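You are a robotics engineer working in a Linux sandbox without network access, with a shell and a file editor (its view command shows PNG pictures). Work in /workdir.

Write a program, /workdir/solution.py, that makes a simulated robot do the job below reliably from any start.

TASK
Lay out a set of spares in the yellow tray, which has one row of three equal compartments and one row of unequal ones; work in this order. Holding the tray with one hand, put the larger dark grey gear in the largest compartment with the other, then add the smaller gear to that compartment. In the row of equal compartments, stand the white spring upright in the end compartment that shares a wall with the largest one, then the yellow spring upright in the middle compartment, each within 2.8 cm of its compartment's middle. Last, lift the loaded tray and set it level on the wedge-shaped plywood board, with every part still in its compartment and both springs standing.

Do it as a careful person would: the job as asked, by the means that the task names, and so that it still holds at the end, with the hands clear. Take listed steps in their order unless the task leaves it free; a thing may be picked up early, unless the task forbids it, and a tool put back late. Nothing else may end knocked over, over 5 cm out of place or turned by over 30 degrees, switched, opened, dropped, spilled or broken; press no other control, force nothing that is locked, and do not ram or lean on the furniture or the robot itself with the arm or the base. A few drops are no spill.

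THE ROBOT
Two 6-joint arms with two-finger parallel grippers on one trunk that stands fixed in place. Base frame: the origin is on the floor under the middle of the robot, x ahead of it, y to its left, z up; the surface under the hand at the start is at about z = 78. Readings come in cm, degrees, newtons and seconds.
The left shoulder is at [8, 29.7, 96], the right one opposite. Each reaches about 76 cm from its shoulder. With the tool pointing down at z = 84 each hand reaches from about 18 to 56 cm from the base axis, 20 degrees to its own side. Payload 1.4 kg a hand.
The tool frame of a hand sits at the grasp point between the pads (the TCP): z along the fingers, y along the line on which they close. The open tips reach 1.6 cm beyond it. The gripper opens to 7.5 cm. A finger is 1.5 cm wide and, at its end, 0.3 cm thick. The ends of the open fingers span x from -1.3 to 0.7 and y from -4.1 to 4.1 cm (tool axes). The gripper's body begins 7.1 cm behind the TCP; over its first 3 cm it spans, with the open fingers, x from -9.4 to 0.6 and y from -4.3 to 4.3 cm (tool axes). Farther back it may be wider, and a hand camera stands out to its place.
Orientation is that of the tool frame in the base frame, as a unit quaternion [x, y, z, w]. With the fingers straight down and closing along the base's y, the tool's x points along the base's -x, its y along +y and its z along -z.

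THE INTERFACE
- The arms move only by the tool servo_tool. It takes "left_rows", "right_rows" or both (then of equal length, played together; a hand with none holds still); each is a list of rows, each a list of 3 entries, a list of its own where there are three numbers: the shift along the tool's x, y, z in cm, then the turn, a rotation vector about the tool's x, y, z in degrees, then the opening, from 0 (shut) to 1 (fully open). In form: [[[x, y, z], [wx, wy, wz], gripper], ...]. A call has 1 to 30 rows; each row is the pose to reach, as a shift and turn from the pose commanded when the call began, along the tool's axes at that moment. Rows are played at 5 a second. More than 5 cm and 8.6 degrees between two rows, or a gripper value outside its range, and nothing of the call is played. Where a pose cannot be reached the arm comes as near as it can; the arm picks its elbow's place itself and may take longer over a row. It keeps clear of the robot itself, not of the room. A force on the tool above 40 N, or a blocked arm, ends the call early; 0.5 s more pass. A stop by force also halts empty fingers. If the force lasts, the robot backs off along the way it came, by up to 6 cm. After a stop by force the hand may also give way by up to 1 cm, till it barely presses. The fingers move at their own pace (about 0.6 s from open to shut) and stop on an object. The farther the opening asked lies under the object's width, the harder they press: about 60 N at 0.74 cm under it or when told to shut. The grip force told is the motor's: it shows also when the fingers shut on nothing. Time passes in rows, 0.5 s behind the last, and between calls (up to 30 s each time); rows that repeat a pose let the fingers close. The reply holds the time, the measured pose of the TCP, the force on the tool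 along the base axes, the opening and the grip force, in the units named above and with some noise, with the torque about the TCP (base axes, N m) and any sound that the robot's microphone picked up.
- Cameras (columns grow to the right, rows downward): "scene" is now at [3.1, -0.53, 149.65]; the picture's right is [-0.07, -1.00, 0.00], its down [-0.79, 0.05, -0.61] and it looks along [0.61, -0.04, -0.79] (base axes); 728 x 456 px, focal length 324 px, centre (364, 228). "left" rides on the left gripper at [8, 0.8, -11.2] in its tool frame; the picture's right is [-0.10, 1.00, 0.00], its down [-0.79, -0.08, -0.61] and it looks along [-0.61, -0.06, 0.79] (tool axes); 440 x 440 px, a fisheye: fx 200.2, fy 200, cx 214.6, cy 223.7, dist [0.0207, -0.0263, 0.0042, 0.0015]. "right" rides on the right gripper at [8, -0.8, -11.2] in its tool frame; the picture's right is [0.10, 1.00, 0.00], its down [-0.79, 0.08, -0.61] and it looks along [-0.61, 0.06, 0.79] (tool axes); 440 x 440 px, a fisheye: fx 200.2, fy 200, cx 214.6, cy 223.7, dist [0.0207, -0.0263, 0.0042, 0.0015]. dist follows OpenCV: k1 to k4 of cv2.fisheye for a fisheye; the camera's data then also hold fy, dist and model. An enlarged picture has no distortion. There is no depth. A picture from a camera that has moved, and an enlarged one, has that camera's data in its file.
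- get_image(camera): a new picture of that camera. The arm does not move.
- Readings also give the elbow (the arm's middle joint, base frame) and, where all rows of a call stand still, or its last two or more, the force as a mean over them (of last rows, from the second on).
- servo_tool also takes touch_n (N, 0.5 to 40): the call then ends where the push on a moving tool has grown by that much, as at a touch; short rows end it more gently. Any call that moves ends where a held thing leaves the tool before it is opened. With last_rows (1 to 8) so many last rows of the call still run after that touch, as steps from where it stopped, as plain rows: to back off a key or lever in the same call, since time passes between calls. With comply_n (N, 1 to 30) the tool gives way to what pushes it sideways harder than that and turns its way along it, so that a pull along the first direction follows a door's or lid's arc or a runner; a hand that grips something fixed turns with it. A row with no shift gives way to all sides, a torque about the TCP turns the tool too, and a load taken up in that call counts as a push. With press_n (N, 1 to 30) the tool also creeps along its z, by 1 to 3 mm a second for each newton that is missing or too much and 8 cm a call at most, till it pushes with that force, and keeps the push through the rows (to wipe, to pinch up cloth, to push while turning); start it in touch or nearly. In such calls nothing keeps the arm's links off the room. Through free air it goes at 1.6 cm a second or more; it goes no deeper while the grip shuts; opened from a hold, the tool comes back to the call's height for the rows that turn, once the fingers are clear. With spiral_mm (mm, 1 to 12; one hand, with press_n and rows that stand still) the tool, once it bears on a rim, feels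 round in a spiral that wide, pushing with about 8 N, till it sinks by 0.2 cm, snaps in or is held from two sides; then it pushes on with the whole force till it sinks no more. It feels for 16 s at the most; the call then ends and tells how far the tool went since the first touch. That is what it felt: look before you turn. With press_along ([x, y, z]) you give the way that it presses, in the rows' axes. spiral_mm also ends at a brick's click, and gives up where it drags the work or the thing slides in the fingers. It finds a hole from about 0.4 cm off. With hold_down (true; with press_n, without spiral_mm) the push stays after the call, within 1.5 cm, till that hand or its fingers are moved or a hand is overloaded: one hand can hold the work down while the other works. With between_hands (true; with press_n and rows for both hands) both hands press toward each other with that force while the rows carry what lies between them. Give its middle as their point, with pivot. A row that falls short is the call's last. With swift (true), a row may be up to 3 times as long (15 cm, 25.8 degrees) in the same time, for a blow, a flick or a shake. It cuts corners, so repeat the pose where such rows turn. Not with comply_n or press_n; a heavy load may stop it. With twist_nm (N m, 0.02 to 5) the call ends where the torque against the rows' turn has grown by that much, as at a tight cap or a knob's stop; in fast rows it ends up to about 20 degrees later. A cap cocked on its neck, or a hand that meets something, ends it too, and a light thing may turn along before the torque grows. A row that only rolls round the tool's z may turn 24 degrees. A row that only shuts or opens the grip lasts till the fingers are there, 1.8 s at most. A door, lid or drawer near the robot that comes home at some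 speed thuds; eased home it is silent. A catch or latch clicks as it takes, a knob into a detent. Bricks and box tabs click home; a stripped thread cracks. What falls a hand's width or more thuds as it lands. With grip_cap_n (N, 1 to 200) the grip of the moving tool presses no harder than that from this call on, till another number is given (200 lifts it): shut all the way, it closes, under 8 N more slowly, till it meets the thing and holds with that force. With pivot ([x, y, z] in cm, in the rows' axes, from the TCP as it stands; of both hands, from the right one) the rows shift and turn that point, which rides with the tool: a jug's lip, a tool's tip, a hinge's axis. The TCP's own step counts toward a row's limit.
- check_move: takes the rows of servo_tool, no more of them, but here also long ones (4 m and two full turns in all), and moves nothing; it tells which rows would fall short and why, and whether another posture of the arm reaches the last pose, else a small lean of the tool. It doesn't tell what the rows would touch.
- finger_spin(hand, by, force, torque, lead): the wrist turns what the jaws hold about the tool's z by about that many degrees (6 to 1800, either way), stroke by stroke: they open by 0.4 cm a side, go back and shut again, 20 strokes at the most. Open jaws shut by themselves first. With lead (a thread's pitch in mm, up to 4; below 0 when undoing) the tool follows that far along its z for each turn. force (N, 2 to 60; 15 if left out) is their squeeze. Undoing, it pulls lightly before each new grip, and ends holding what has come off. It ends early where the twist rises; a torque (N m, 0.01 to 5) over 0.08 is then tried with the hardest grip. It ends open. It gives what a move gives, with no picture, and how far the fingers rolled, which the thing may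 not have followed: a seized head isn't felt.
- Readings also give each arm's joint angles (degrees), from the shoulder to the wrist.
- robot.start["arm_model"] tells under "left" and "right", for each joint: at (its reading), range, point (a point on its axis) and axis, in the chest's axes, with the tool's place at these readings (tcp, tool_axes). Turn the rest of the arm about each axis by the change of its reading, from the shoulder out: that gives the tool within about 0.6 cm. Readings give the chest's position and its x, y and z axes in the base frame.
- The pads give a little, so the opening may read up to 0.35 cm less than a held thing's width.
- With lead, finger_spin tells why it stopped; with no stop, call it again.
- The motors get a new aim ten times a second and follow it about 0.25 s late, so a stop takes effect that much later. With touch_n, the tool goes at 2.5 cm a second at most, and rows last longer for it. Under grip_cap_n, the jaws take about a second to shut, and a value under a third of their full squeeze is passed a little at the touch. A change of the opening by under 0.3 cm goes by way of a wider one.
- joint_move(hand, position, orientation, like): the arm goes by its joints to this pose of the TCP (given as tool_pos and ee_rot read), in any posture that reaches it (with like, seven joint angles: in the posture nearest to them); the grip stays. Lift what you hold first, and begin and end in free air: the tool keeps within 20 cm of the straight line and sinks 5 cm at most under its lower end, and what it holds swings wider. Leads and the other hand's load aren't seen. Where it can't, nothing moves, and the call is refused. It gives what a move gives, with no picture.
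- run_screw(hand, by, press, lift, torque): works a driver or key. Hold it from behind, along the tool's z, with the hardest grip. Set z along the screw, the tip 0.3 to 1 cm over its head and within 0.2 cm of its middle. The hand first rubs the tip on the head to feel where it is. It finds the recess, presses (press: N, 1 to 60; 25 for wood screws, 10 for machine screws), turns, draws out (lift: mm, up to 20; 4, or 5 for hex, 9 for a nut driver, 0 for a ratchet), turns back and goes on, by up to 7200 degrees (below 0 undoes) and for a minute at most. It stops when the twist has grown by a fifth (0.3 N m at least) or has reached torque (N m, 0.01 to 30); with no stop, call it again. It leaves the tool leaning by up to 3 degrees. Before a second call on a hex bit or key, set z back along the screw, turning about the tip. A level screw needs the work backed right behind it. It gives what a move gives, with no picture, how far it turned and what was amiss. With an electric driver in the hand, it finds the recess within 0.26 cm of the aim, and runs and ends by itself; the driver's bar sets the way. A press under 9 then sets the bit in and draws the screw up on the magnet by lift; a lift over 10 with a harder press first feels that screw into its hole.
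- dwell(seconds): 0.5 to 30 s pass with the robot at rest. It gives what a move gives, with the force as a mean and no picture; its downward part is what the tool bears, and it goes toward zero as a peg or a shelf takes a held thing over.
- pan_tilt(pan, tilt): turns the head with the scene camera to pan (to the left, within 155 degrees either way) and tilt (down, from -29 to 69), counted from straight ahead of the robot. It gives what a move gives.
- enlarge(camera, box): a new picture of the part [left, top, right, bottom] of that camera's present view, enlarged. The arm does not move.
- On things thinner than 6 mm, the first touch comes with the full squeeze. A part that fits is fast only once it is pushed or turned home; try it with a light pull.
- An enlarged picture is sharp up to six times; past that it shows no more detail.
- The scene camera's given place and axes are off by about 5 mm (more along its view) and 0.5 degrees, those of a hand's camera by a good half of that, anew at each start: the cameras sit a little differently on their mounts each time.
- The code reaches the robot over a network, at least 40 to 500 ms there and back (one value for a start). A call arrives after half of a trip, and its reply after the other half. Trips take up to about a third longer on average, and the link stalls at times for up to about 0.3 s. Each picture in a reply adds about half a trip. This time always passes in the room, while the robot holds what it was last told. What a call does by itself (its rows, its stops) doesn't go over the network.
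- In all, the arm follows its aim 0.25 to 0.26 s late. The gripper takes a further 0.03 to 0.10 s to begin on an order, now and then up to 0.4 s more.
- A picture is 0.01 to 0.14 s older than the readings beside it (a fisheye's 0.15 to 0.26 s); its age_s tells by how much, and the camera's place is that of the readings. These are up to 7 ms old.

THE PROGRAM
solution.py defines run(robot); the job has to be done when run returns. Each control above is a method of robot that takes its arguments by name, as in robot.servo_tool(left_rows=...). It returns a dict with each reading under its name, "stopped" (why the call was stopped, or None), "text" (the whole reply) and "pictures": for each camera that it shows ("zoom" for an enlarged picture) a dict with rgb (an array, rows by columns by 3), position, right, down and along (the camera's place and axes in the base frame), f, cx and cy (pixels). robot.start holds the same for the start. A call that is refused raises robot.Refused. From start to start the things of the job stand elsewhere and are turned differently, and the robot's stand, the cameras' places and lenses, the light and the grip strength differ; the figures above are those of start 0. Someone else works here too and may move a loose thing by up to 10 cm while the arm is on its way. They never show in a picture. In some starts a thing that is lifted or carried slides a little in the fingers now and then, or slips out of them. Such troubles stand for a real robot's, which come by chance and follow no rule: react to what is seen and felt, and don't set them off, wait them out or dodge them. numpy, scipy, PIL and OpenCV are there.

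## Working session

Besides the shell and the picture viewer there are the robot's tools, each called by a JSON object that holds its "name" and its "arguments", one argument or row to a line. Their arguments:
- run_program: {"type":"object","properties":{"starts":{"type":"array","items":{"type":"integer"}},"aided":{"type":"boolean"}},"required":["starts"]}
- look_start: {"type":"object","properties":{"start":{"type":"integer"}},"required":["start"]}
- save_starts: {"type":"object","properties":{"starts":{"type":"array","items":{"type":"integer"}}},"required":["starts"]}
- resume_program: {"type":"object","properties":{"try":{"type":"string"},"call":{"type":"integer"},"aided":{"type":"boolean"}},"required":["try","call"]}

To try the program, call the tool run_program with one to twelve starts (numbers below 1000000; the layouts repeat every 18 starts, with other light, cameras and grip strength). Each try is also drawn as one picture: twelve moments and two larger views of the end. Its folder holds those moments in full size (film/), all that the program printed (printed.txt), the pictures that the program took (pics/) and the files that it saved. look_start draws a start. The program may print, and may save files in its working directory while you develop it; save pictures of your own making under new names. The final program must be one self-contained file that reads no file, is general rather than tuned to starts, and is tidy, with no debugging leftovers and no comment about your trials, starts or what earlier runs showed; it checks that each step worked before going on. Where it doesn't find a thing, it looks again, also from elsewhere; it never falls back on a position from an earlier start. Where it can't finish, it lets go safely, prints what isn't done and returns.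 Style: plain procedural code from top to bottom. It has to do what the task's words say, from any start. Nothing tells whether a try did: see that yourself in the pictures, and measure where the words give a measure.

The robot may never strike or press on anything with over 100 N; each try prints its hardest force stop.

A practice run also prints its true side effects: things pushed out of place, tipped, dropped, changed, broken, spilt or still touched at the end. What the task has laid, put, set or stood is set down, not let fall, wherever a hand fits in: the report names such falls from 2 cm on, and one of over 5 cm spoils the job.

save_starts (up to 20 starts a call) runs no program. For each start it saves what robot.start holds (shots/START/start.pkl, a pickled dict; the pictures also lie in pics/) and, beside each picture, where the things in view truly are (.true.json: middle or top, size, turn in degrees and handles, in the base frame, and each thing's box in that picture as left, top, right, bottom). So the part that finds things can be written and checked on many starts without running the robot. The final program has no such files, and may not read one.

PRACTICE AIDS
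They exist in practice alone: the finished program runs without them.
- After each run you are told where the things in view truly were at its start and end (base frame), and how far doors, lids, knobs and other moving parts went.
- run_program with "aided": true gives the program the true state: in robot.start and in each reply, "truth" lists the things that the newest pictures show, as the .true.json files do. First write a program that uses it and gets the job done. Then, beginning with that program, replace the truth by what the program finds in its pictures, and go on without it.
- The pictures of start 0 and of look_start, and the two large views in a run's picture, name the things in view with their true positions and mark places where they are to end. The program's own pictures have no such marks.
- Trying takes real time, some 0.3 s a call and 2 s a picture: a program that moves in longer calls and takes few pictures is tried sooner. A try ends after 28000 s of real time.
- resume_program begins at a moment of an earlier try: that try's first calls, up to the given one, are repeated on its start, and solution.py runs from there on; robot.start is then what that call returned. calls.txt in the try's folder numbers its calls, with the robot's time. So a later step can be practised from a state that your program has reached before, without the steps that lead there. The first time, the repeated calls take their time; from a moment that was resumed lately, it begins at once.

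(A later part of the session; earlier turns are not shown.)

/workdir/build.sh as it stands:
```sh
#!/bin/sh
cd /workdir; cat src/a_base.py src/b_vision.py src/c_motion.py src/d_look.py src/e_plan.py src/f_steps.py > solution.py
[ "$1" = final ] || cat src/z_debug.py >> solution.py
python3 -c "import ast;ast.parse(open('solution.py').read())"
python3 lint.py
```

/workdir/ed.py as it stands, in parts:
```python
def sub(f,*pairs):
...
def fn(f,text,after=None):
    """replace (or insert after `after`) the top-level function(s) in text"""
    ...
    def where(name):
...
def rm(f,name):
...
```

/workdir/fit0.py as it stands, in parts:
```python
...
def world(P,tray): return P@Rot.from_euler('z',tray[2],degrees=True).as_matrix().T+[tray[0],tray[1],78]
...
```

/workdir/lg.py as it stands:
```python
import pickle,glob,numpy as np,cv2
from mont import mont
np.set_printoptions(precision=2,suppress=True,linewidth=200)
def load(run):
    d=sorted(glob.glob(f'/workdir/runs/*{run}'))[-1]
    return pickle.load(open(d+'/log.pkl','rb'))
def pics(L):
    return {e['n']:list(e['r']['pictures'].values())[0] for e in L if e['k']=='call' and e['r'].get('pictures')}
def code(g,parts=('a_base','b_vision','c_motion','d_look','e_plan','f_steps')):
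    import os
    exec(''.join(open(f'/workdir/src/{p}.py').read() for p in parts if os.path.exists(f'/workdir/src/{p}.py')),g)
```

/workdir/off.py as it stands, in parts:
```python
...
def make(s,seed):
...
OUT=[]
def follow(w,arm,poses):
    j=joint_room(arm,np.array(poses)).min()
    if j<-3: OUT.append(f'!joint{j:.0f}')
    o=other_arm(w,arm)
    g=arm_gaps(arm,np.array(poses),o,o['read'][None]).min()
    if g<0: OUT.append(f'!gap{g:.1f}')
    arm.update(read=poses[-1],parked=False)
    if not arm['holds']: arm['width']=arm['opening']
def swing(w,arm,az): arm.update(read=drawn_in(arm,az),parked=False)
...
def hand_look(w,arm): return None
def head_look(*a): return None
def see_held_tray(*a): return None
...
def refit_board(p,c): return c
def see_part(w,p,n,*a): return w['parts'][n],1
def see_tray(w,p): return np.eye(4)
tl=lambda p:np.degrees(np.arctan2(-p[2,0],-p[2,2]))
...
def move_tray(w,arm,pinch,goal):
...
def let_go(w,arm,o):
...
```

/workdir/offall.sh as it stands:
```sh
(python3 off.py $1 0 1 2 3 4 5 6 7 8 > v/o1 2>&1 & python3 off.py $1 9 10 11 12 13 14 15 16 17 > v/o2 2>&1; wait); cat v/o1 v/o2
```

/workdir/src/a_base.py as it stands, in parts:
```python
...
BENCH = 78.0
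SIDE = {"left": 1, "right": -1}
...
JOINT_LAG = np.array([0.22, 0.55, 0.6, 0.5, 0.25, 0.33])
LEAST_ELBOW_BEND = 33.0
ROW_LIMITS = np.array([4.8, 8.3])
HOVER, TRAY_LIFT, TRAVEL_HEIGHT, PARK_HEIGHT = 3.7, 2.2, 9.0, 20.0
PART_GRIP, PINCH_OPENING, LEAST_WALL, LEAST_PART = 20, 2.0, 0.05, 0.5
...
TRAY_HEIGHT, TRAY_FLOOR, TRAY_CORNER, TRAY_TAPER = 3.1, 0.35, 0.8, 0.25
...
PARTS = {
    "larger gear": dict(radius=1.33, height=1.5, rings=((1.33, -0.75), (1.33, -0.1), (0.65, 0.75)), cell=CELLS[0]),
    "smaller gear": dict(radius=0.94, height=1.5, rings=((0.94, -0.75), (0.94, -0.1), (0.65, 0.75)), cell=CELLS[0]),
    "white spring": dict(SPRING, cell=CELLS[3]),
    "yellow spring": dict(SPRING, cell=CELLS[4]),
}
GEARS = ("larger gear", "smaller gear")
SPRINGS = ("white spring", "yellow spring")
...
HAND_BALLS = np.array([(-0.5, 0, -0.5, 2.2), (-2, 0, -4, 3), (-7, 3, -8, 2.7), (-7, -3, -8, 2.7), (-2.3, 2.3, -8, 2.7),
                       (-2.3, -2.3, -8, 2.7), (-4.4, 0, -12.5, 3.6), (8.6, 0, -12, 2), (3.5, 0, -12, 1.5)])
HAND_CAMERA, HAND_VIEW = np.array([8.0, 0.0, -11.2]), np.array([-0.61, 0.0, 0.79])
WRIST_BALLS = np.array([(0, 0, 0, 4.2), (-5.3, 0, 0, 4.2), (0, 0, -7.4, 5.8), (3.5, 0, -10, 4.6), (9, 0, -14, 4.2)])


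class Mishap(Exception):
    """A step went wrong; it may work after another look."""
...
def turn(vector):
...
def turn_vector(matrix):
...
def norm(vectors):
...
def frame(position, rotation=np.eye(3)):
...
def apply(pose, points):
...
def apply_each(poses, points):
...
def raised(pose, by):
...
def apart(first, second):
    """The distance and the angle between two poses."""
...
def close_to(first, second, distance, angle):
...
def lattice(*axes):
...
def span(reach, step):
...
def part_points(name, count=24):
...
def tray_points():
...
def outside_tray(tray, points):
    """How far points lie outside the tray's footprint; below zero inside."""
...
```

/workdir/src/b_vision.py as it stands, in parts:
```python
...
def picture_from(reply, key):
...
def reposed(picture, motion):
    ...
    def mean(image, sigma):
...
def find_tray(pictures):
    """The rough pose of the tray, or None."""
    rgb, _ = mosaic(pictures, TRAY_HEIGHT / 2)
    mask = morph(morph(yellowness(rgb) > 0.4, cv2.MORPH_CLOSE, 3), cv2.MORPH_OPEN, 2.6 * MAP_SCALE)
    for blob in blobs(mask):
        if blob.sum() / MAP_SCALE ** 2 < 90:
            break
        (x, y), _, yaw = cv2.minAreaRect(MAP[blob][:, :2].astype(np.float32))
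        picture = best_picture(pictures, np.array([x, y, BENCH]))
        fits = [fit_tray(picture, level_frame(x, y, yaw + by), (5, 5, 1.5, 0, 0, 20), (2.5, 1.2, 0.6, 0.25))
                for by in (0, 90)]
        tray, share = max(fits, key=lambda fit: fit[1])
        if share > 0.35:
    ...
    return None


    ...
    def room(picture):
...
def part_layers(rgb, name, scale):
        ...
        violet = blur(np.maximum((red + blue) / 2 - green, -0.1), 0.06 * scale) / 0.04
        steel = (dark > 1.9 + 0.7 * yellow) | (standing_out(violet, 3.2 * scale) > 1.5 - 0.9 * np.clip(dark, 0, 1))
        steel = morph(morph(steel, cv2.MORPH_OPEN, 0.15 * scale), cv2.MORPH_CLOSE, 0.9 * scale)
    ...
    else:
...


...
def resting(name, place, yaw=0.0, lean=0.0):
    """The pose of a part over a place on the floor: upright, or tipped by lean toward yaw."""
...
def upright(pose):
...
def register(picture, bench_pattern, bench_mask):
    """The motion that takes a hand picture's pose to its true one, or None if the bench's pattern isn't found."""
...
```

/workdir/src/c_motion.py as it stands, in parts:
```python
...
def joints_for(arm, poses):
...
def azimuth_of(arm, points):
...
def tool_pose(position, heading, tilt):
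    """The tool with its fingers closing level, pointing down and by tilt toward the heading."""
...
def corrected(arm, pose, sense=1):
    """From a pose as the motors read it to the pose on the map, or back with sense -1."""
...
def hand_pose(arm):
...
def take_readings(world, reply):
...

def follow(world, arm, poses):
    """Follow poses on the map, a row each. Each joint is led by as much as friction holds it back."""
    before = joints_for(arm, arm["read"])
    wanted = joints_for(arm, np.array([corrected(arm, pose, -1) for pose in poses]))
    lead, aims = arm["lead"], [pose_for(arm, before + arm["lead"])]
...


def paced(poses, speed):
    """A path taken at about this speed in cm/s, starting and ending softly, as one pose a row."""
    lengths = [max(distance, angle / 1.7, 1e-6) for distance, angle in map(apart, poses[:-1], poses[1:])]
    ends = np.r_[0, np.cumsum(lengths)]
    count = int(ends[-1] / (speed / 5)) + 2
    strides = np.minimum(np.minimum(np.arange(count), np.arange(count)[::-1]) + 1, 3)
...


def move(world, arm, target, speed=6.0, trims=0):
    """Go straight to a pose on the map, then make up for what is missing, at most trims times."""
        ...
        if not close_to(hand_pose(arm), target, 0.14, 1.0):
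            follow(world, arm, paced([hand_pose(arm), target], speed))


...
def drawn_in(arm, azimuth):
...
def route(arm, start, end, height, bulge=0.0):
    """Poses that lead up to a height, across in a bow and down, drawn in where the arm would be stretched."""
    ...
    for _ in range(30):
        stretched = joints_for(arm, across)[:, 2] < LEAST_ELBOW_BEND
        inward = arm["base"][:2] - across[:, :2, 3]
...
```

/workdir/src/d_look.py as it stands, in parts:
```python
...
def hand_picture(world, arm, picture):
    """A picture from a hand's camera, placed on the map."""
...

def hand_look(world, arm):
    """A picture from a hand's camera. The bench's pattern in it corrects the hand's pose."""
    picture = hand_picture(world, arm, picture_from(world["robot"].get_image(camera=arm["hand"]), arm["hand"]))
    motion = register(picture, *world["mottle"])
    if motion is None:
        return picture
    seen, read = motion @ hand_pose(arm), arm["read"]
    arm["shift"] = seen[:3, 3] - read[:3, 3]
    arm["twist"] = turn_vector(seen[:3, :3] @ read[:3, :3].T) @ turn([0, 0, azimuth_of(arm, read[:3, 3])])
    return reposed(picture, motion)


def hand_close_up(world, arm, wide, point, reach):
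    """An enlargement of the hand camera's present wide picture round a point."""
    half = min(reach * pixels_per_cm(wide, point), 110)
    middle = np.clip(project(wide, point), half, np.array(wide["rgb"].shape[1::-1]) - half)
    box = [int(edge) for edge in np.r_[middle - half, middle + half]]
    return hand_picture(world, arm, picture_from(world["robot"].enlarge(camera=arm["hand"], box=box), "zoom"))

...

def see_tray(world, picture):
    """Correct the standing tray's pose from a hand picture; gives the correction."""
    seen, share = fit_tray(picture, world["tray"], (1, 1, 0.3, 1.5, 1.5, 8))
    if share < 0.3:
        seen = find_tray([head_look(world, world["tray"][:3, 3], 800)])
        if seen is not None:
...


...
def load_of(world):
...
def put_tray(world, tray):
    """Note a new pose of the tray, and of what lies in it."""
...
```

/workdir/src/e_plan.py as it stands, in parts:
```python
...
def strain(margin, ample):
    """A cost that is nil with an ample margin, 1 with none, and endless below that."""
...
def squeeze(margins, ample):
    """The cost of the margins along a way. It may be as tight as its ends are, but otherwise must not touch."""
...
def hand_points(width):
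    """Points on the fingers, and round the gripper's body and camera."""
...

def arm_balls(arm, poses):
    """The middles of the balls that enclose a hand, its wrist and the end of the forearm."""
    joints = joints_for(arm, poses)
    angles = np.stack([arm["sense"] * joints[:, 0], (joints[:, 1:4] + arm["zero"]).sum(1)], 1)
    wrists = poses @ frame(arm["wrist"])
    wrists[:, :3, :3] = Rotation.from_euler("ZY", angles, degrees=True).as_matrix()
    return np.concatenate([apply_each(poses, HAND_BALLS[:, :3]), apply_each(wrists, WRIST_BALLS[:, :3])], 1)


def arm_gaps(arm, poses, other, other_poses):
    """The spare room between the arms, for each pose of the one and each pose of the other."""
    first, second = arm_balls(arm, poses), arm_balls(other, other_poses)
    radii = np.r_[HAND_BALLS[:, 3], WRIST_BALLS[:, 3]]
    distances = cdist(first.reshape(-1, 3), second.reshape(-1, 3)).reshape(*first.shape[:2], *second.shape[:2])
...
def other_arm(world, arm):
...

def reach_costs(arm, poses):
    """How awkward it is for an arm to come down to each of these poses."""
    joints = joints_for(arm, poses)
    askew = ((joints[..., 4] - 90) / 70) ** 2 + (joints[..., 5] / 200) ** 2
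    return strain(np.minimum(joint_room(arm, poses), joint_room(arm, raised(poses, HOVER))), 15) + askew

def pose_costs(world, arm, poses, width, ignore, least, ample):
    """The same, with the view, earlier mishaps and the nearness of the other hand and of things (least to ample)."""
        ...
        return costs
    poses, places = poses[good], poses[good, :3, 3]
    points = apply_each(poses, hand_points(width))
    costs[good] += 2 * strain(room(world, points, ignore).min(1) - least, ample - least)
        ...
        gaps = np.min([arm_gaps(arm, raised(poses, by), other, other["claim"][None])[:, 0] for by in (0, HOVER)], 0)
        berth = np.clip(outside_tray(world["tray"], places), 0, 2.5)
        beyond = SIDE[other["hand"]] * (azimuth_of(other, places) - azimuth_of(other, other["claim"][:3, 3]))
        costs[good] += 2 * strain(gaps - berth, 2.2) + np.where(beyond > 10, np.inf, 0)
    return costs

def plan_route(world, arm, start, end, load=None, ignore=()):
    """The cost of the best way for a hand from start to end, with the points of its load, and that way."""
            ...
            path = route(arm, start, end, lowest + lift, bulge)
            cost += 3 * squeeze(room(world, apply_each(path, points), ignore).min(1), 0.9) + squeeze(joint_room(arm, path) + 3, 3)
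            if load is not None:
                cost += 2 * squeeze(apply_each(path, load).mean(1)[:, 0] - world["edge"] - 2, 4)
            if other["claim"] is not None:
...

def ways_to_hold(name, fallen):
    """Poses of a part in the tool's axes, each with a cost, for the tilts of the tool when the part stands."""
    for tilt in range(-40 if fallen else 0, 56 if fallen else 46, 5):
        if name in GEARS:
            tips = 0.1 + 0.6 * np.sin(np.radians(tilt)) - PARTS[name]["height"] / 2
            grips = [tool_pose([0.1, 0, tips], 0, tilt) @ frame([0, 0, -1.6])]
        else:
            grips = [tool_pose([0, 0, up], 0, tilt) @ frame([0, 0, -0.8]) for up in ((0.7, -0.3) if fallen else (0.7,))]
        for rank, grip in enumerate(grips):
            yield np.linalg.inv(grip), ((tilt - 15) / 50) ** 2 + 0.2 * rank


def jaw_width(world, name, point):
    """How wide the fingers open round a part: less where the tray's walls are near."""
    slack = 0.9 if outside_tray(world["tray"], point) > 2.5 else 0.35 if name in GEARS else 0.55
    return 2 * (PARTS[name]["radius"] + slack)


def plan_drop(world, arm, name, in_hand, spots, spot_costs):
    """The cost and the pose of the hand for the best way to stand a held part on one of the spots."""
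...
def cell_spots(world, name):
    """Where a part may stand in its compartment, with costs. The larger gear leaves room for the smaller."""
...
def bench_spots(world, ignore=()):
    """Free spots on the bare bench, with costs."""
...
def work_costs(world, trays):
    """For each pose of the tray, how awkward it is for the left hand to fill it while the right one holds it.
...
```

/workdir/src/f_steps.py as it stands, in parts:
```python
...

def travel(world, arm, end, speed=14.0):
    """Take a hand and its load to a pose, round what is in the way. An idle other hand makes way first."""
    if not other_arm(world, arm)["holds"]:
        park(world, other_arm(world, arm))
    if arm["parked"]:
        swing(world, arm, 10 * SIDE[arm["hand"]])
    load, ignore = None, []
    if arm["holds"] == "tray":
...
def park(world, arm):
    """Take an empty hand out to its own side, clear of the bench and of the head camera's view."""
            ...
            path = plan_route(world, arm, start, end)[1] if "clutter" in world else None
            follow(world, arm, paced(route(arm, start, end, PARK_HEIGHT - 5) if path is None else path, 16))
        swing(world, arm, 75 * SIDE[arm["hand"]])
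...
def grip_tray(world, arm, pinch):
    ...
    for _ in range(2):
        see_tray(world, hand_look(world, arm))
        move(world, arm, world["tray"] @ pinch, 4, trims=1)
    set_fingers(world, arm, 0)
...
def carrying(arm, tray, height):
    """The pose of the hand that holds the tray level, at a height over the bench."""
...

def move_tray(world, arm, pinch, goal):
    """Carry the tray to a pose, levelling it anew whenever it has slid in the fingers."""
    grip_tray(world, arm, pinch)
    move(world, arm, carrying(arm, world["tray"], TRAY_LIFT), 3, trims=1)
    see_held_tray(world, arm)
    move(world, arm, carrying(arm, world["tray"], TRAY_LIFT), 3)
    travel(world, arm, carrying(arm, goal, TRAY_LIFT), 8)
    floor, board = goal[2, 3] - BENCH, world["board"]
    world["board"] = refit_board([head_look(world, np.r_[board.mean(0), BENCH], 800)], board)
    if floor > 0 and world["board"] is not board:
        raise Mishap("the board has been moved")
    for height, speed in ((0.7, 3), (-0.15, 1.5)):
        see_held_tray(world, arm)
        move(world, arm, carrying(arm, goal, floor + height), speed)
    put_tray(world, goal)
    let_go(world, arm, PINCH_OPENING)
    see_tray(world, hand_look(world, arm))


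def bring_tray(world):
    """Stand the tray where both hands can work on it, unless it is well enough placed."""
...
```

```bash
cd /workdir && python3 - <<'E'
from ed import *
sub('a_base','LEAST_ELBOW_BEND = 33.0','LEAST_ELBOW_BEND, EASY_ELBOW_BEND = 27.0, 36.0','= 3.7, 2.2, 9.0, 20.0','= 3.7, 3.3, 9.0, 20.0')
fn('a_base','''def turn(vectors):
    shape = np.shape(vectors)
    return Rotation.from_rotvec(np.reshape(vectors, (-1, 3)), degrees=True).as_matrix().reshape(*shape, 3)''')
rm('c_motion','joint_room')
fn('c_motion','''def corrected(arm, poses, sense=1):
    """From poses as the motors read them to poses on the map, or back with sense -1."""
    spins = turn(azimuth_of(arm, poses[..., :3, 3])[..., None] * [0, 0, 1])
    poses = poses.copy()
    poses[..., :3, :3] = turn(sense * spins @ arm["twist"]) @ poses[..., :3, :3]
    poses[..., :3, 3] += sense * arm["shift"]
    return poses


def joints_at(arm, poses):
    return joints_for(arm, corrected(arm, np.asarray(poses), -1))


def joint_room(arm, joints):
    """How many degrees are left to the nearest joint limit."""
    return np.minimum(joints - arm["limits"][:, 0], arm["limits"][:, 1] - joints).min(-1)''')
sub('c_motion','wanted = joints_for(arm, np.array([corrected(arm, pose, -1) for pose in poses]))','wanted = joints_at(arm, paced(arm, path, speed))',
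'def follow(world, arm, poses):\n    """Follow poses on the map, a row each. Each','def follow(world, arm, path, speed):\n    """Follow a path on the map. Each',
'def paced(poses, speed):','def paced(arm, poses, speed):',
'''    lengths = [max(distance, angle / 1.7, 1e-6) for distance, angle in map(apart, poses[:-1], poses[1:])]
''','''    lengths = [max(distance, angle / 1.7, 1e-6) for distance, angle in map(apart, poses[:-1], poses[1:])]
    lengths = np.maximum(lengths, abs(np.diff(joints_at(arm, poses), axis=0)).max(1) / 2)
''','follow(world, arm, paced([hand_pose(arm), target], speed))','follow(world, arm, [hand_pose(arm), target], speed)',
'joints_for(arm, across)[:, 2] < LEAST_ELBOW_BEND','joints_at(arm, across)[:, 2] < EASY_ELBOW_BEND')
s=open('src/c_motion.py').read();a=s.index('def paced(');b=s.index('def move(');t=s[a:b];s=s.replace(t,'').replace('def follow(',t+'def follow(');open('src/c_motion.py','w').write(s)
fn('e_plan','''def reach_costs(arm, poses):
    """How awkward it is for an arm to come down to each of these poses."""
    joints = joints_at(arm, [poses, raised(poses, HOVER)])
    askew = ((joints[0, ..., 4] - 90) / 70) ** 2 + (joints[0, ..., 5] / 200) ** 2
    return 1.5 * strain(joint_room(arm, joints).min(0), 19) + askew''')
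sub('e_plan','''            cost += 3 * squeeze(room(world, apply_each(path, points), ignore).min(1), 0.9) + squeeze(joint_room(arm, path) + 3, 3)
''','''            cost += 3 * squeeze(room(world, apply_each(path, points), ignore).min(1), 0.9)
            cost += squeeze(joint_room(arm, joints_at(arm, path)) + 3, 3)
''')
fn('d_look','''def hand_look(world, arm):
    """A picture from a hand's camera. The bench's pattern in it corrects the hand's pose.

    A large correction is checked with a later picture, as the arm may still have been swaying.
    """
    for again in range(3):
        if again:
            take_readings(world, world["robot"].dwell(seconds=1))
        picture = hand_picture(world, arm, picture_from(world["robot"].get_image(camera=arm["hand"]), arm["hand"]))
        motion = register(picture, *world["mottle"])
        if motion is not None:
            picture, believed, read = reposed(picture, motion), hand_pose(arm), arm["read"]
            seen = motion @ believed
            arm["shift"] = seen[:3, 3] - read[:3, 3]
            arm["twist"] = turn_vector(seen[:3, :3] @ read[:3, :3].T) @ turn([0, 0, azimuth_of(arm, read[:3, 3])])
        if again if motion is None else close_to(seen, believed, 0.8, 2):
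            break
    return picture''')
sub('d_look','def see_tray(world, picture):','def see_tray(world, picture, least=0.5):','    if share < 0.3:\n        seen = find','    if share < least:\n        seen = find')
sub('b_vision','tray, share = max(fits, key=lambda fit: fit[1])','tray, share = max(fits, key=lambda fit: fit[1] - abs(fit[0][2, 3] - BENCH) / 30)')
fn('f_steps','''def way_to(world, arm, end):
    """A path for a hand and its load to a pose, round what is in the way."""
    load, ignore = None, []
    if arm["holds"] == "tray":
        load, ignore = apply(arm["in_hand"], tray_points()), ["tray"] + load_of(world)
    elif arm["holds"]:
        load = apply(arm["in_hand"], part_points(arm["holds"], 8))
    path = plan_route(world, arm, hand_pose(arm), end, load, ignore)[1]
    if path is None:
        raise Mishap(f"the {arm['hand']} hand has no free way")
    return path''',after='travel')
rm('f_steps','travel')
fn('f_steps','''def travel(world, arm, end, speed=14.0):
    """Take a hand to a pose. An idle other hand makes way first."""
    if not other_arm(world, arm)["holds"]:
        park(world, other_arm(world, arm))
    if arm["parked"]:
        swing(world, arm, 10 * SIDE[arm["hand"]])
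    follow(world, arm, way_to(world, arm, end), speed)''',after='way_to')
sub('f_steps','follow(world, arm, paced(route(arm, start, end, PARK_HEIGHT - 5) if path is None else path, 16))','follow(world, arm, route(arm, start, end, PARK_HEIGHT - 5) if path is None else path, 16)',
'''    see_tray(world, hand_look(world, arm))
    arm.update(holds="tray"''','''    see_tray(world, hand_look(world, arm), 0.3)
    arm.update(holds="tray"''')
fn('f_steps','''def move_tray(world, arm, pinch, goal):
    """Carry the tray to a pose in short legs, levelling it anew after each, as it may slide in the fingers."""
    grip_tray(world, arm, pinch)
    for height in (1.5, TRAY_LIFT, TRAY_LIFT):
        move(world, arm, carrying(arm, world["tray"], height), 3)
        see_held_tray(world, arm)
    trays = way_to(world, arm, carrying(arm, goal, TRAY_LIFT)) @ arm["in_hand"]
    for leg in np.array_split(trays[1:], 1 + int(np.dot(apart(world["tray"], goal), (1 / 12, 1 / 120)))):
        follow(world, arm, [hand_pose(arm)] + [carrying(arm, tray, tray[2, 3] - BENCH) for tray in leg], 7)
        see_held_tray(world, arm)
    floor, board = goal[2, 3] - BENCH, world["board"]
    world["board"] = refit_board([head_look(world, np.r_[board.mean(0), BENCH], 800)], board)
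    if floor > 0 and world["board"] is not board:
        raise Mishap("the board has been moved")
    move(world, arm, carrying(arm, goal, floor + 0.8), 3)
    see_held_tray(world, arm)
    move(world, arm, carrying(arm, goal, floor - 0.15), 1.5)
    put_tray(world, goal)
    let_go(world, arm, PINCH_OPENING)
    see_tray(world, hand_look(world, arm))''')
s=open('off.py').read().replace("def follow(w,arm,poses):\n    j=joint_room(arm,np.array(poses)).min()","def follow(w,arm,poses,speed):\n    poses=paced(arm,poses,speed);j=joint_room(arm,joints_at(arm,poses)).min()");open('off.py','w').write(s)
sub('b_vision','(dark > 1.9 + 0.7 * yellow)','(dark > 1.9 + 0.3 * yellow)')
E
./build.sh; python3 tp.py sh; sh offall.sh 0
```

```text
hand larger gear true 53 55 61 71 76 76 77 77 | false 0 0 0 0 0 0 0 0
hand smaller gear true 0 0 0 20 33 46 55 64 | false 0 0 0 0
hand white spring true 0 60 69 71 79 80 85 89 | false
hand yellow spring true 67 67 68 70 72 73 73 74 | false
head larger gear true 68 68 77 80 81 81 82 82 | false 80 80 79 63 58 57 57 56
head smaller gear true 77 80 80 80 80 83 85 86 | false 77 68 65 62 62 62 62 62
head white spring true 68 69 78 85 85 85 86 87 | false 49 48 47 43 38 38 38 35
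head yellow spring true 54 58 60 62 65 67 68 70 | false 56 25 18 18 17 16 15 15
cpu 6.3 11.9
62 pictures
Traceback (most recent call last):
  File "/workdir/off.py", line 69, in <module>
    put_in_gears(w)
    ~~~~~~~~~~~~^^^
  File "<string>", line 1635, in put_in_gears
  File "<string>", line 1626, in bring_tray
  File "/workdir/off.py", line 57, in move_tray
    OUT.append(f"T{arm['hand'][0]}({goal[0,3]:.0f},{goal[1,3]:.0f},{yaw_of(goal):.0f};{pinch[0,3]:.0f},{pinch[1,3]:.0f},t{tl(pinch):.0f})");_mt(w,arm,pinch,goal)
                                                                                                                                            ~~~^^^^^^^^^^^^^^^^^^
  File "<string>", line 1598, in move_tray
  File "<string>", line 1587, in grip_tray
TypeError: see_tray() takes 2 positional arguments but 3 were given
Traceback (most recent call last):
  File "/workdir/off.py", line 69, in <module>
    put_in_gears(w)
    ~~~~~~~~~~~~^^^
  File "<string>", line 1635, in put_in_gears
  File "<string>", line 1626, in bring_tray
  File "/workdir/off.py", line 57, in move_tray
    OUT.append(f"T{arm['hand'][0]}({goal[0,3]:.0f},{goal[1,3]:.0f},{yaw_of(goal):.0f};{pinch[0,3]:.0f},{pinch[1,3]:.0f},t{tl(pinch):.0f})");_mt(w,arm,pinch,goal)
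                                                                                                                                            ~~~^^^^^^^^^^^^^^^^^^
  File "<string>", line 1598, in move_tray
  File "<string>", line 1587, in grip_tray
TypeError: see_tray() takes 2 positional arguments but 3 were given
```

```bash
cd /workdir && sed -i 's/def see_tray(w,p): return/def see_tray(w,p,*a): return/' off.py && python3 - <<'E'
from ed import *
sub('f_steps','''        follow(world, arm, [hand_pose(arm)] + [carrying(arm, tray, tray[2, 3] - BENCH) for tray in leg], 7)
''','''        path = [carrying(arm, tray, max(tray[2, 3] - BENCH, TRAY_LIFT)) for tray in leg]
        follow(world, arm, [hand_pose(arm)] + path, 7)
''')
E
sh offall.sh 0 | sed 's/;[^)]*)/)/g'
```

```text
0  Tl(49,4,120) Ll[t15 r0.2 g2] Sl[t30 r0.5 g2] Wl[t15 r0.6] Yl[t15 r0.6] Tr(42,-21,150) 4s
1  Tr(60,8,100) Lr[t30 @43,15] Ll[t35 r0.4 g3] Sl[t35 r0.0 g3] Wl[t20 r0.6] Yl[t25 r0.6] Tr(52,-47,20) 3s
2  Tr(45,-8,100) Lr[t30 @50,9] Ll[t15 r0.2 g2] Sl[t35 r0.3 g2] Wl[t15 r0.6] Yl[t25 r0.7] Tr(57,-43,-30) 3s
3  Tr(48,-4,140) Lr[t25 @43,12] Ll[t15 r0.2 g2] Sl[t30 r0.5 g2] Wl[t15 r0.8] Yl[t20 r0.8] Tr(55,-46,80) 3s
4  Ll[t15 @53,27] Ll[t5 r0.6 g3] Sl[t30 r0.2 g2] Wl[t25 r0.6] Yl[t15 r0.5] Tr(48,-24,80) 5s
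5  Tl(50,0,100) Lr[t35 @48,15] Ll[t15 r0.2 g2] Sl[t30 r0.2 g2] Wl[t15 r0.6] Yl[t15 r0.6] Tr(57,-35,80) 3s
6  Tl(49,12,100) Ll[t15 @38,24] Ll[t15 r0.2 g2] Sl[t10 r0.2 g3] Wl[t15 r0.6] Yl[t15 r0.6] Tr(50,-14,130) 5s
7  Tl(43,8,40) Ll[t15 @43,24] Ll[t25 r0.1 g2] Sl[t30 r-0.1 g4] Wl[t10 r0.5] Yl[t10 r0.6] Tr(43,-31,150) 4s
8  Tl(49,4,120) Ll[t40 r0.1 g2] Sl[t10 r0.2 g2] Wl[t15 r0.6] Yl[t15 r0.6] Tr(43,-21,130) 2s
9  Tl(46,-4,120) Lr[t35 @53,9] Ll[t15 r0.2 g2] Sl[t30 r0.5 g2] Wl[t15 r0.7] Yl[t15 r0.7] Tr(55,-27,70) 4s
10  Ll[t15 @38,21] Ll[t10 r0.6 g3] Sl[t30 r0.2 g4] Wl[t10 r0.5] Yl[t10 r0.5] Tr(51,-13,60) 5s
11  Tl(46,12,40) Ll[t15 @43,27] Ll[t10 r0.6 g3] Sl[t30 r-0.1 g4] Wl[t10 r0.5] Yl[t10 r0.6] Tr(50,-29,10) 6s
12  Tr(43,4,40) Ll[t35 @56,24] Ll[t30 r-0.0 g2] Sl[t10 r-0.1 g2] Wl[t10 r0.5] Yl[t10 r0.6] Tr(46,-36,110) 5s
13  Tl(46,0,120) Lr[t25 @38,12] Ll[t15 r0.2 g2] Sl[t30 r0.5 g2] Wl[t15 r0.7] Yl[t15 r0.7] Tr(56,-31,100) 5s
14  Tl(43,4,40) Ll[t20 @53,15] Ll[t30 r-0.0 g2] Sl[t10 r-0.1 g2] Wl[t10 r0.5] Yl[t25 r0.7] Tr(44,-33,-70) 4s
15  Tr(46,0,140) Lr[t40 @56,9] Ll[t20 r0.2 g3] Sl[t30 r0.5 g2] Wl[t15 r0.8] Yl[t25 r0.8] Tr(58,-38,90) 5s
16  Lr[t25 @38,15] Ll[t15 r0.2 g2] Sl[t30 r0.5 g2] Wl[t15 r0.7] Yl[t15 r0.8] Tr(52,-34,110) 4s
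17  Tl(43,4,60) Ll[t30 @56,15] Ll[t15 r0.6 g4] Sl[t25 r0.5 g4] Wl[t10 r0.5] Yl[t10 r0.5] Tr(47,-26,130) 3s
```

View /workdir/v/a.png

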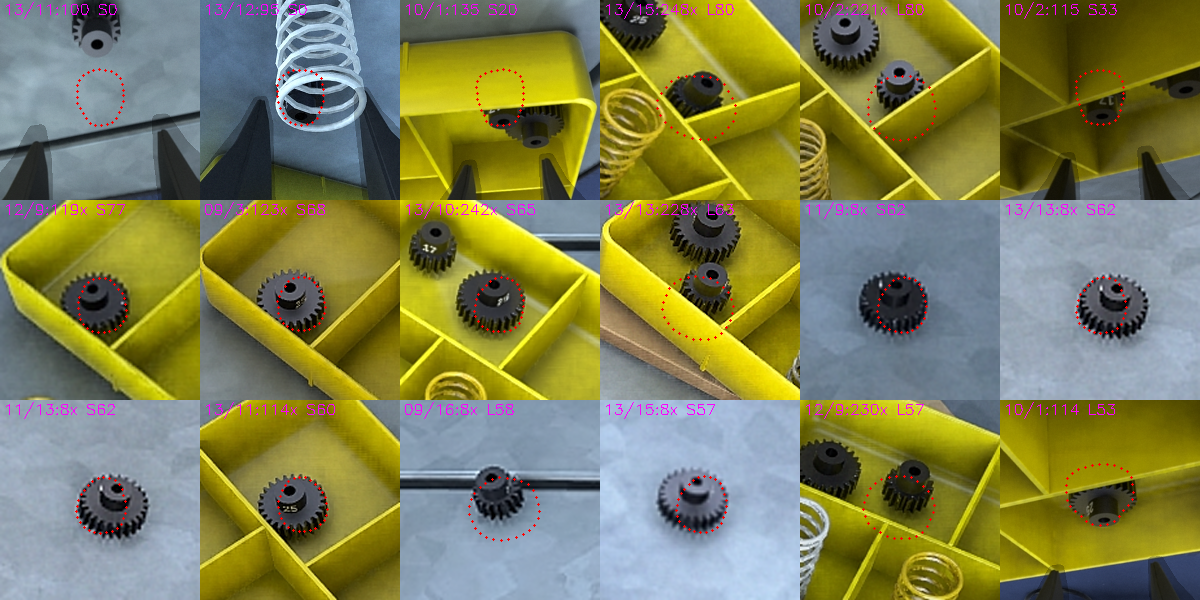

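```bash
cd /workdir && cat > t20.py <<'E'
from off import *
for s,seed in ((7,1),(11,2),(11,4)):
    w,note=make(s,seed);bring_tray(w);c,h=work_costs(w,w['tray'][None]);print(OUT,c,h[0][:3,3],{k:v[:2,3].round() for k,v in w['parts'].items()});OUT.clear()
    n=GEARS[0];sp=cell_spots(w,n);r=w['right'];print('beyond',(azimuth_of(r,h[0][:3,3])-azimuth_of(r,sp[0])).round())
    for claim,parts in ((h[0],w['parts']),(h[0],{}),(None,w['parts'])):
        r['claim']=claim;print([round(plan_drop(dict(w,parts=parts),w['left'],n,ih,*sp)[0],1).item() for ih,_ in ways_to_hold(n,False)])
print(w['left']['limits'].T)
E
python3 t20.py
```

```text
['Tr(43,8,20;0,-4,t31)'] [0.47] [35.09 11.76 80.5 ] {'larger gear': array([47., -2.]), 'smaller gear': array([53., 23.]), 'yellow spring': array([52., 34.]), 'white spring': array([42., 19.])}
beyond [15. 14. 13. 13. 12. 15. 14. 14. 13. 13. 15. 15. 14. 14. 13. 16. 15. 14. 14. 13. 16. 15. 15. 14. 14.]
[inf, inf, inf, inf, inf, inf, inf, inf, inf, inf]
[inf, inf, inf, inf, inf, inf, inf, inf, inf, inf]
[0.5, 0.4, 0.3, 0.3, 0.4, 0.5, 0.4, 0.2, 0.7, 1.9]
['Tl(43,8,20;-3,-6,t20)'] [0.47] [35.09 11.76 80.5 ] {'larger gear': array([40., -4.]), 'smaller gear': array([54., 16.]), 'yellow spring': array([55., 32.]), 'white spring': array([53., 28.])}
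beyond [15. 14. 13. 13. 12. 15. 14. 14. 13. 13. 15. 15. 14. 14. 13. 16. 15. 14. 14. 13. 16. 15. 15. 14. 14.]
[inf, inf, inf, inf, inf, inf, inf, inf, inf, inf]
[inf, inf, inf, inf, inf, inf, inf, inf, inf, inf]
[0.5, 0.4, 0.3, 0.3, 0.4, 0.5, 0.4, 0.2, 0.7, 1.6]
['Tl(43,4,20;-3,-6,t20)'] [0.32] [35.09  7.76 80.5 ] {'larger gear': array([ 48., -10.]), 'smaller gear': array([58., 21.]), 'white spring': array([55., 32.]), 'yellow spring': array([53., 28.])}
beyond [15. 15. 14. 13. 13. 16. 15. 14. 14. 13. 16. 15. 15. 14. 13. 16. 16. 15. 14. 14. 16. 16. 15. 15. 14.]
[inf, inf, inf, inf, inf, inf, inf, inf, inf, inf]
[inf, inf, inf, inf, inf, inf, inf, inf, inf, inf]
[1.2, 0.4, 0.3, 0.3, 0.4, 0.4, 0.4, 0.2, 0.6, 1.5]
[[-148.  -88.   27.  -88.    2. -118.]
 [ 173.  118.  175.   88.  178.  118.]]
```

```bash
cd /workdir && python3 - <<'E'
from ed import *
sub('a_base','(9, 0, -14, 4.2)])\n','(9, 0, -14, 4.2)])\nFOREARM_BALLS = np.array([(0.25, 4.0), (0.5, 4.0), (0.75, 4.0), (1.0, 4.5)])  # share of the way to the elbow, radius\n')
fn('e_plan','''def arm_balls(arm, poses):
    """The middles of the balls that enclose a hand, its wrist and the forearm."""
    joints = joints_for(arm, poses)
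    leans = np.cumsum(joints[:, 1:4] + arm["zero"], 1)
    upper, last = (Rotation.from_euler("ZY", np.c_[arm["sense"] * joints[:, 0], leans[:, k]], True) for k in (0, 2))
    wrists = poses @ frame(arm["wrist"])
    wrists[:, :3, :3] = last.as_matrix()
    wrists, elbows = apply_each(wrists, WRIST_BALLS[:, :3]), arm["base"] + upper.apply([0, 0, arm["lengths"][0]])
    forearms = wrists[:, -1:] + FOREARM_BALLS[:, :1] * (elbows[:, None] - wrists[:, -1:])
    return np.concatenate([apply_each(poses, HAND_BALLS[:, :3]), wrists, forearms], 1)''')
sub('e_plan','radii = np.r_[HAND_BALLS[:, 3], WRIST_BALLS[:, 3]]','radii = np.r_[HAND_BALLS[:, 3], WRIST_BALLS[:, 3], FOREARM_BALLS[:, 1]]',
'''        berth = np.clip(outside_tray(world["tray"], places), 0, 2.5)
        beyond = SIDE[other["hand"]] * (azimuth_of(other, places) - azimuth_of(other, other["claim"][:3, 3]))
        costs[good] += 2 * strain(gaps - berth, 2.2) + np.where(beyond > 10, np.inf, 0)
''','''        costs[good] += 2 * strain(gaps - np.clip(outside_tray(world["tray"], poses[:, :3, 3]), 0, 2.5), 2.2)
''','''    poses, places = poses[good], poses[good, :3, 3]
''','''    poses = poses[good]
''')
fn('e_plan','''def ways_to_hold(name, fallen):
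    """Poses of a part in the tool's axes, each with a cost, for the tilts of the tool when the part stands."""
    for tilt in range(-90, 91, 5) if fallen else range(0, 46, 5):
        if name in GEARS:
            tips = 0.1 + 0.6 * np.sin(np.radians(tilt)) - PARTS[name]["height"] / 2
            grips = [tool_pose([0.1, 0, tips], 0, tilt) @ frame([0, 0, -1.6])]
        else:
            grips = [tool_pose([0, 0, up], 0, tilt) @ frame([0, 0, -0.8]) for up in (0.7, -0.3)[:1 + fallen]]
        for rank, grip in enumerate(grips):
            yield np.linalg.inv(grip), min(((tilt - 15) / 50) ** 2, 0.5) + 0.2 * rank


def same_poses(name, poses, step):
    """All the poses, in steps round its axis, in which a part lies just as in these."""
    flips = (0, 180) if name in SPRINGS and not upright(poses[0]) else (0,)
    turns = [frame([0, 0, 0], turn([0, 0, by]) @ turn([0, flip, 0])) for by, flip in lattice(range(0, 360, step), flips)]
    return np.asarray(poses)[:, None] @ np.array(turns)''')
fn('e_plan','''def plan_drop(world, arm, name, in_hand, goals, goal_costs):
    """The cost and the pose of the hand for the best way to set a held part down in one of these poses."""
    if not len(goals):
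        return np.inf, None
    poses = (same_poses(name, goals, 15) @ np.linalg.inv(in_hand)).reshape(-1, 4, 4)
    least = -0.25 if name in GEARS else 0.0
    costs = pose_costs(world, arm, poses, jaw_width(world, name, goals[0][:3, 3]), [name], least, 0.6)
    costs += np.repeat(goal_costs, len(poses) // len(goals))
    return costs.min(), poses[costs.argmin()]


def plan_transfer(world, arm, name, goals, goal_costs):
    """The cost of taking a part to one of these poses, the hand's pose to grip it and its pose in the hand.

    Beside a wall the open fingers may come down off its middle; shutting, they draw it to theirs.
    """
    part = world["parts"][name]
    width, alike = jaw_width(world, name, part[:3, 3]), same_poses(name, [part], 10)[0]
    asides = np.array([frame([0, side * (width / 2 - PARTS[name]["radius"]), 0]) for side in (0, -1, 1)])
    best = np.inf, None, None
    for in_hand, cost in sorted(ways_to_hold(name, not upright(part)), key=lambda way: way[1]):
        grips = (alike @ np.linalg.inv(in_hand) @ asides[:, None]).reshape(-1, 4, 4)
        costs = cost + pose_costs(world, arm, grips, width, [name], -0.3, 1.2) + np.repeat([0, 0.7, 0.7], len(alike))
        if costs.min() < best[0]:
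            grip = grips[costs.argmin()]
            total, drop = plan_drop(world, arm, name, in_hand, goals, goal_costs + costs.min())
            if total < best[0]:
                above, load = raised(grip, HOVER + 0.4), apply(in_hand, part_points(name, 8))
                total += plan_route(world, arm, drawn_in(arm, 10), above, hand_points(width))[0] / 4
                total += plan_route(world, arm, above, raised(drop, HOVER), np.vstack([hand_points(width), load]), [name])[0] / 2
            best = min(best, (total, grip, in_hand), key=lambda option: option[0])
    return best


def cell_goals(world, name):
    """How a part may stand in its compartment, with costs. The larger gear leaves room for the smaller."""
    low, high = PARTS[name]["cell"]
    if name in GEARS:
        offsets = lattice(span(1, 0.5), span(1, 0.5)) * ((high - low) / 2 - PARTS[name]["radius"] - 0.55)
    else:
        offsets = lattice(span(0.4, 0.4), span(0.8, 0.8))
    spots = apply(world["tray"], np.c_[(low + high) / 2 + offsets, np.full(len(offsets), TRAY_FLOOR)])
    costs = strain(room(world, spots + [0, 0, 0.5], [name, "tray"]) - PARTS[name]["radius"], 0.7)
    if name in SPRINGS:
        costs += 0.3 * norm(offsets)
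    elif name == GEARS[0]:
        costs += 2 * strain(norm(offsets), 2.0)
    return cheapest([resting(name, spot) for spot in spots], costs, 25)


def handy_goals(world, name, lean):
    """Poses on the bench from which the left hand can take a part well, or stand it up if it lies, with costs."""
    left = world["left"]
    spots, costs = bench_spots(world, [name])
    azimuths = azimuth_of(left, spots)
    alone = dict(world, right=dict(world["right"], claim=None))
    for tilt in (45, -45) if lean else (15,):
        grips = np.array([tool_pose(spot + [0, 0, 3.5 if lean else 2], azimuth + by, tilt)
                          for spot, azimuth in zip(spots, azimuths) for by in (-30, 0, 30)])
        taking = np.minimum(pose_costs(world, left, grips, 4.5, [name], 0.5, 1.5),
                            pose_costs(alone, left, grips, 4.5, [name], 0.5, 1.5) + 1.5)
        costs += 2 * taking.reshape(len(spots), -1).min(1)
    costs += norm(spots - world["parts"][name][:3, 3]) / 40
    return cheapest([resting(name, spot, azimuth, lean) for spot, azimuth in zip(spots, azimuths)], costs, 60)''')
rm('e_plan','cell_spots')
fn('e_plan','''def cheapest(poses, costs, count):
    order = np.argsort(costs)[:min(count, np.isfinite(costs).sum())]
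    return np.array(poses)[order], costs[order]''',after='squeeze')
fn('e_plan','''def plan_route(world, arm, start, end, points, load=()):
    """The cost of the best way for a hand from start to end, and that way. The points outline it and its load."""
    other, lowest = other_arm(world, arm), max(start[2, 3], end[2, 3]) - BENCH if load else TRAVEL_HEIGHT
    best = np.inf, None
    for lift, bulge in lattice((0, 1.2, 2.4, 4), (0, -3, 3, -6, 6, -10, 10, -15, 15)):
        cost = lift / 2 + abs(bulge) / 30
        if cost < best[0]:
            path = route(arm, start, end, lowest + lift, bulge)
            swept = apply_each(path, points)
            cost += 3 * squeeze(room(world, swept, load).min(1), 0.9)
            cost += squeeze(joint_room(arm, joints_at(arm, path)) + 3, 3)
            if load:
                cost += 2 * squeeze(swept[:, len(hand_points(0)):, 0].mean(1) - world["edge"] - 2, 4)
            if other["claim"] is not None:
                cost += 2 * squeeze(arm_gaps(arm, path, other, other["claim"][None])[:, 0], 2.2)
            best = min(best, (cost, path), key=lambda option: option[0])
    return best''')
E
grep -n "plan_route\|drawn_in\|cell_spots\|bench_spots\|swing(" src/[c-f]*.py | cut -c1-170
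```

```text
src/c_motion.py:141:def swing(world, arm, azimuth):
src/c_motion.py:143:    pose = drawn_in(arm, azimuth)
src/c_motion.py:153:def drawn_in(arm, azimuth):
src/e_plan.py:111:def plan_route(world, arm, start, end, points, load=()):
src/e_plan.py:183:                total += plan_route(world, arm, drawn_in(arm, 10), above, hand_points(width))[0] / 4
src/e_plan.py:184:                total += plan_route(world, arm, above, raised(drop, HOVER), np.vstack([hand_points(width), load]), [name])[0] / 2
src/e_plan.py:208:    spots, costs = bench_spots(world, [name])
src/e_plan.py:221:def bench_spots(world, ignore=()):
src/e_plan.py:312:            cost += plan_route(world, arms[a], *lifted, apply(np.linalg.inv(grips[g]), tray_points()), ignore)[0]
src/f_steps.py:12:    path = plan_route(world, arm, hand_pose(arm), end, load, ignore)[1]
src/f_steps.py:23:        swing(world, arm, 10 * SIDE[arm["hand"]])
src/f_steps.py:36:        start, end = hand_pose(arm), drawn_in(arm, 10 * SIDE[arm["hand"]])
src/f_steps.py:38:            path = plan_route(world, arm, start, end)[1] if "clutter" in world else None
src/f_steps.py:40:        swing(world, arm, 75 * SIDE[arm["hand"]])
src/f_steps.py:46:    spots, _ = bench_spots(world)
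src/f_steps.py:144:    spots, costs = bench_spots(world, [name])
src/f_steps.py:222:            if plan_transfer(world, left, name, *cell_spots(world, name))[0] < worth:
src/f_steps.py:227:        if not transfer(world, [left], name, *cell_spots(world, name)) or not in_place(world, name):
src/f_steps.py:237:    if not transfer(world, arms, name, *cell_spots(world, name), 5):
src/f_steps.py:239:        if not transfer(world, arms, name, *cell_spots(world, name), 5):
src/f_steps.py:241:            transfer(world, arms, name, *cell_spots(world, name))
src/f_steps.py:273:            spots, costs = bench_spots(world)
```

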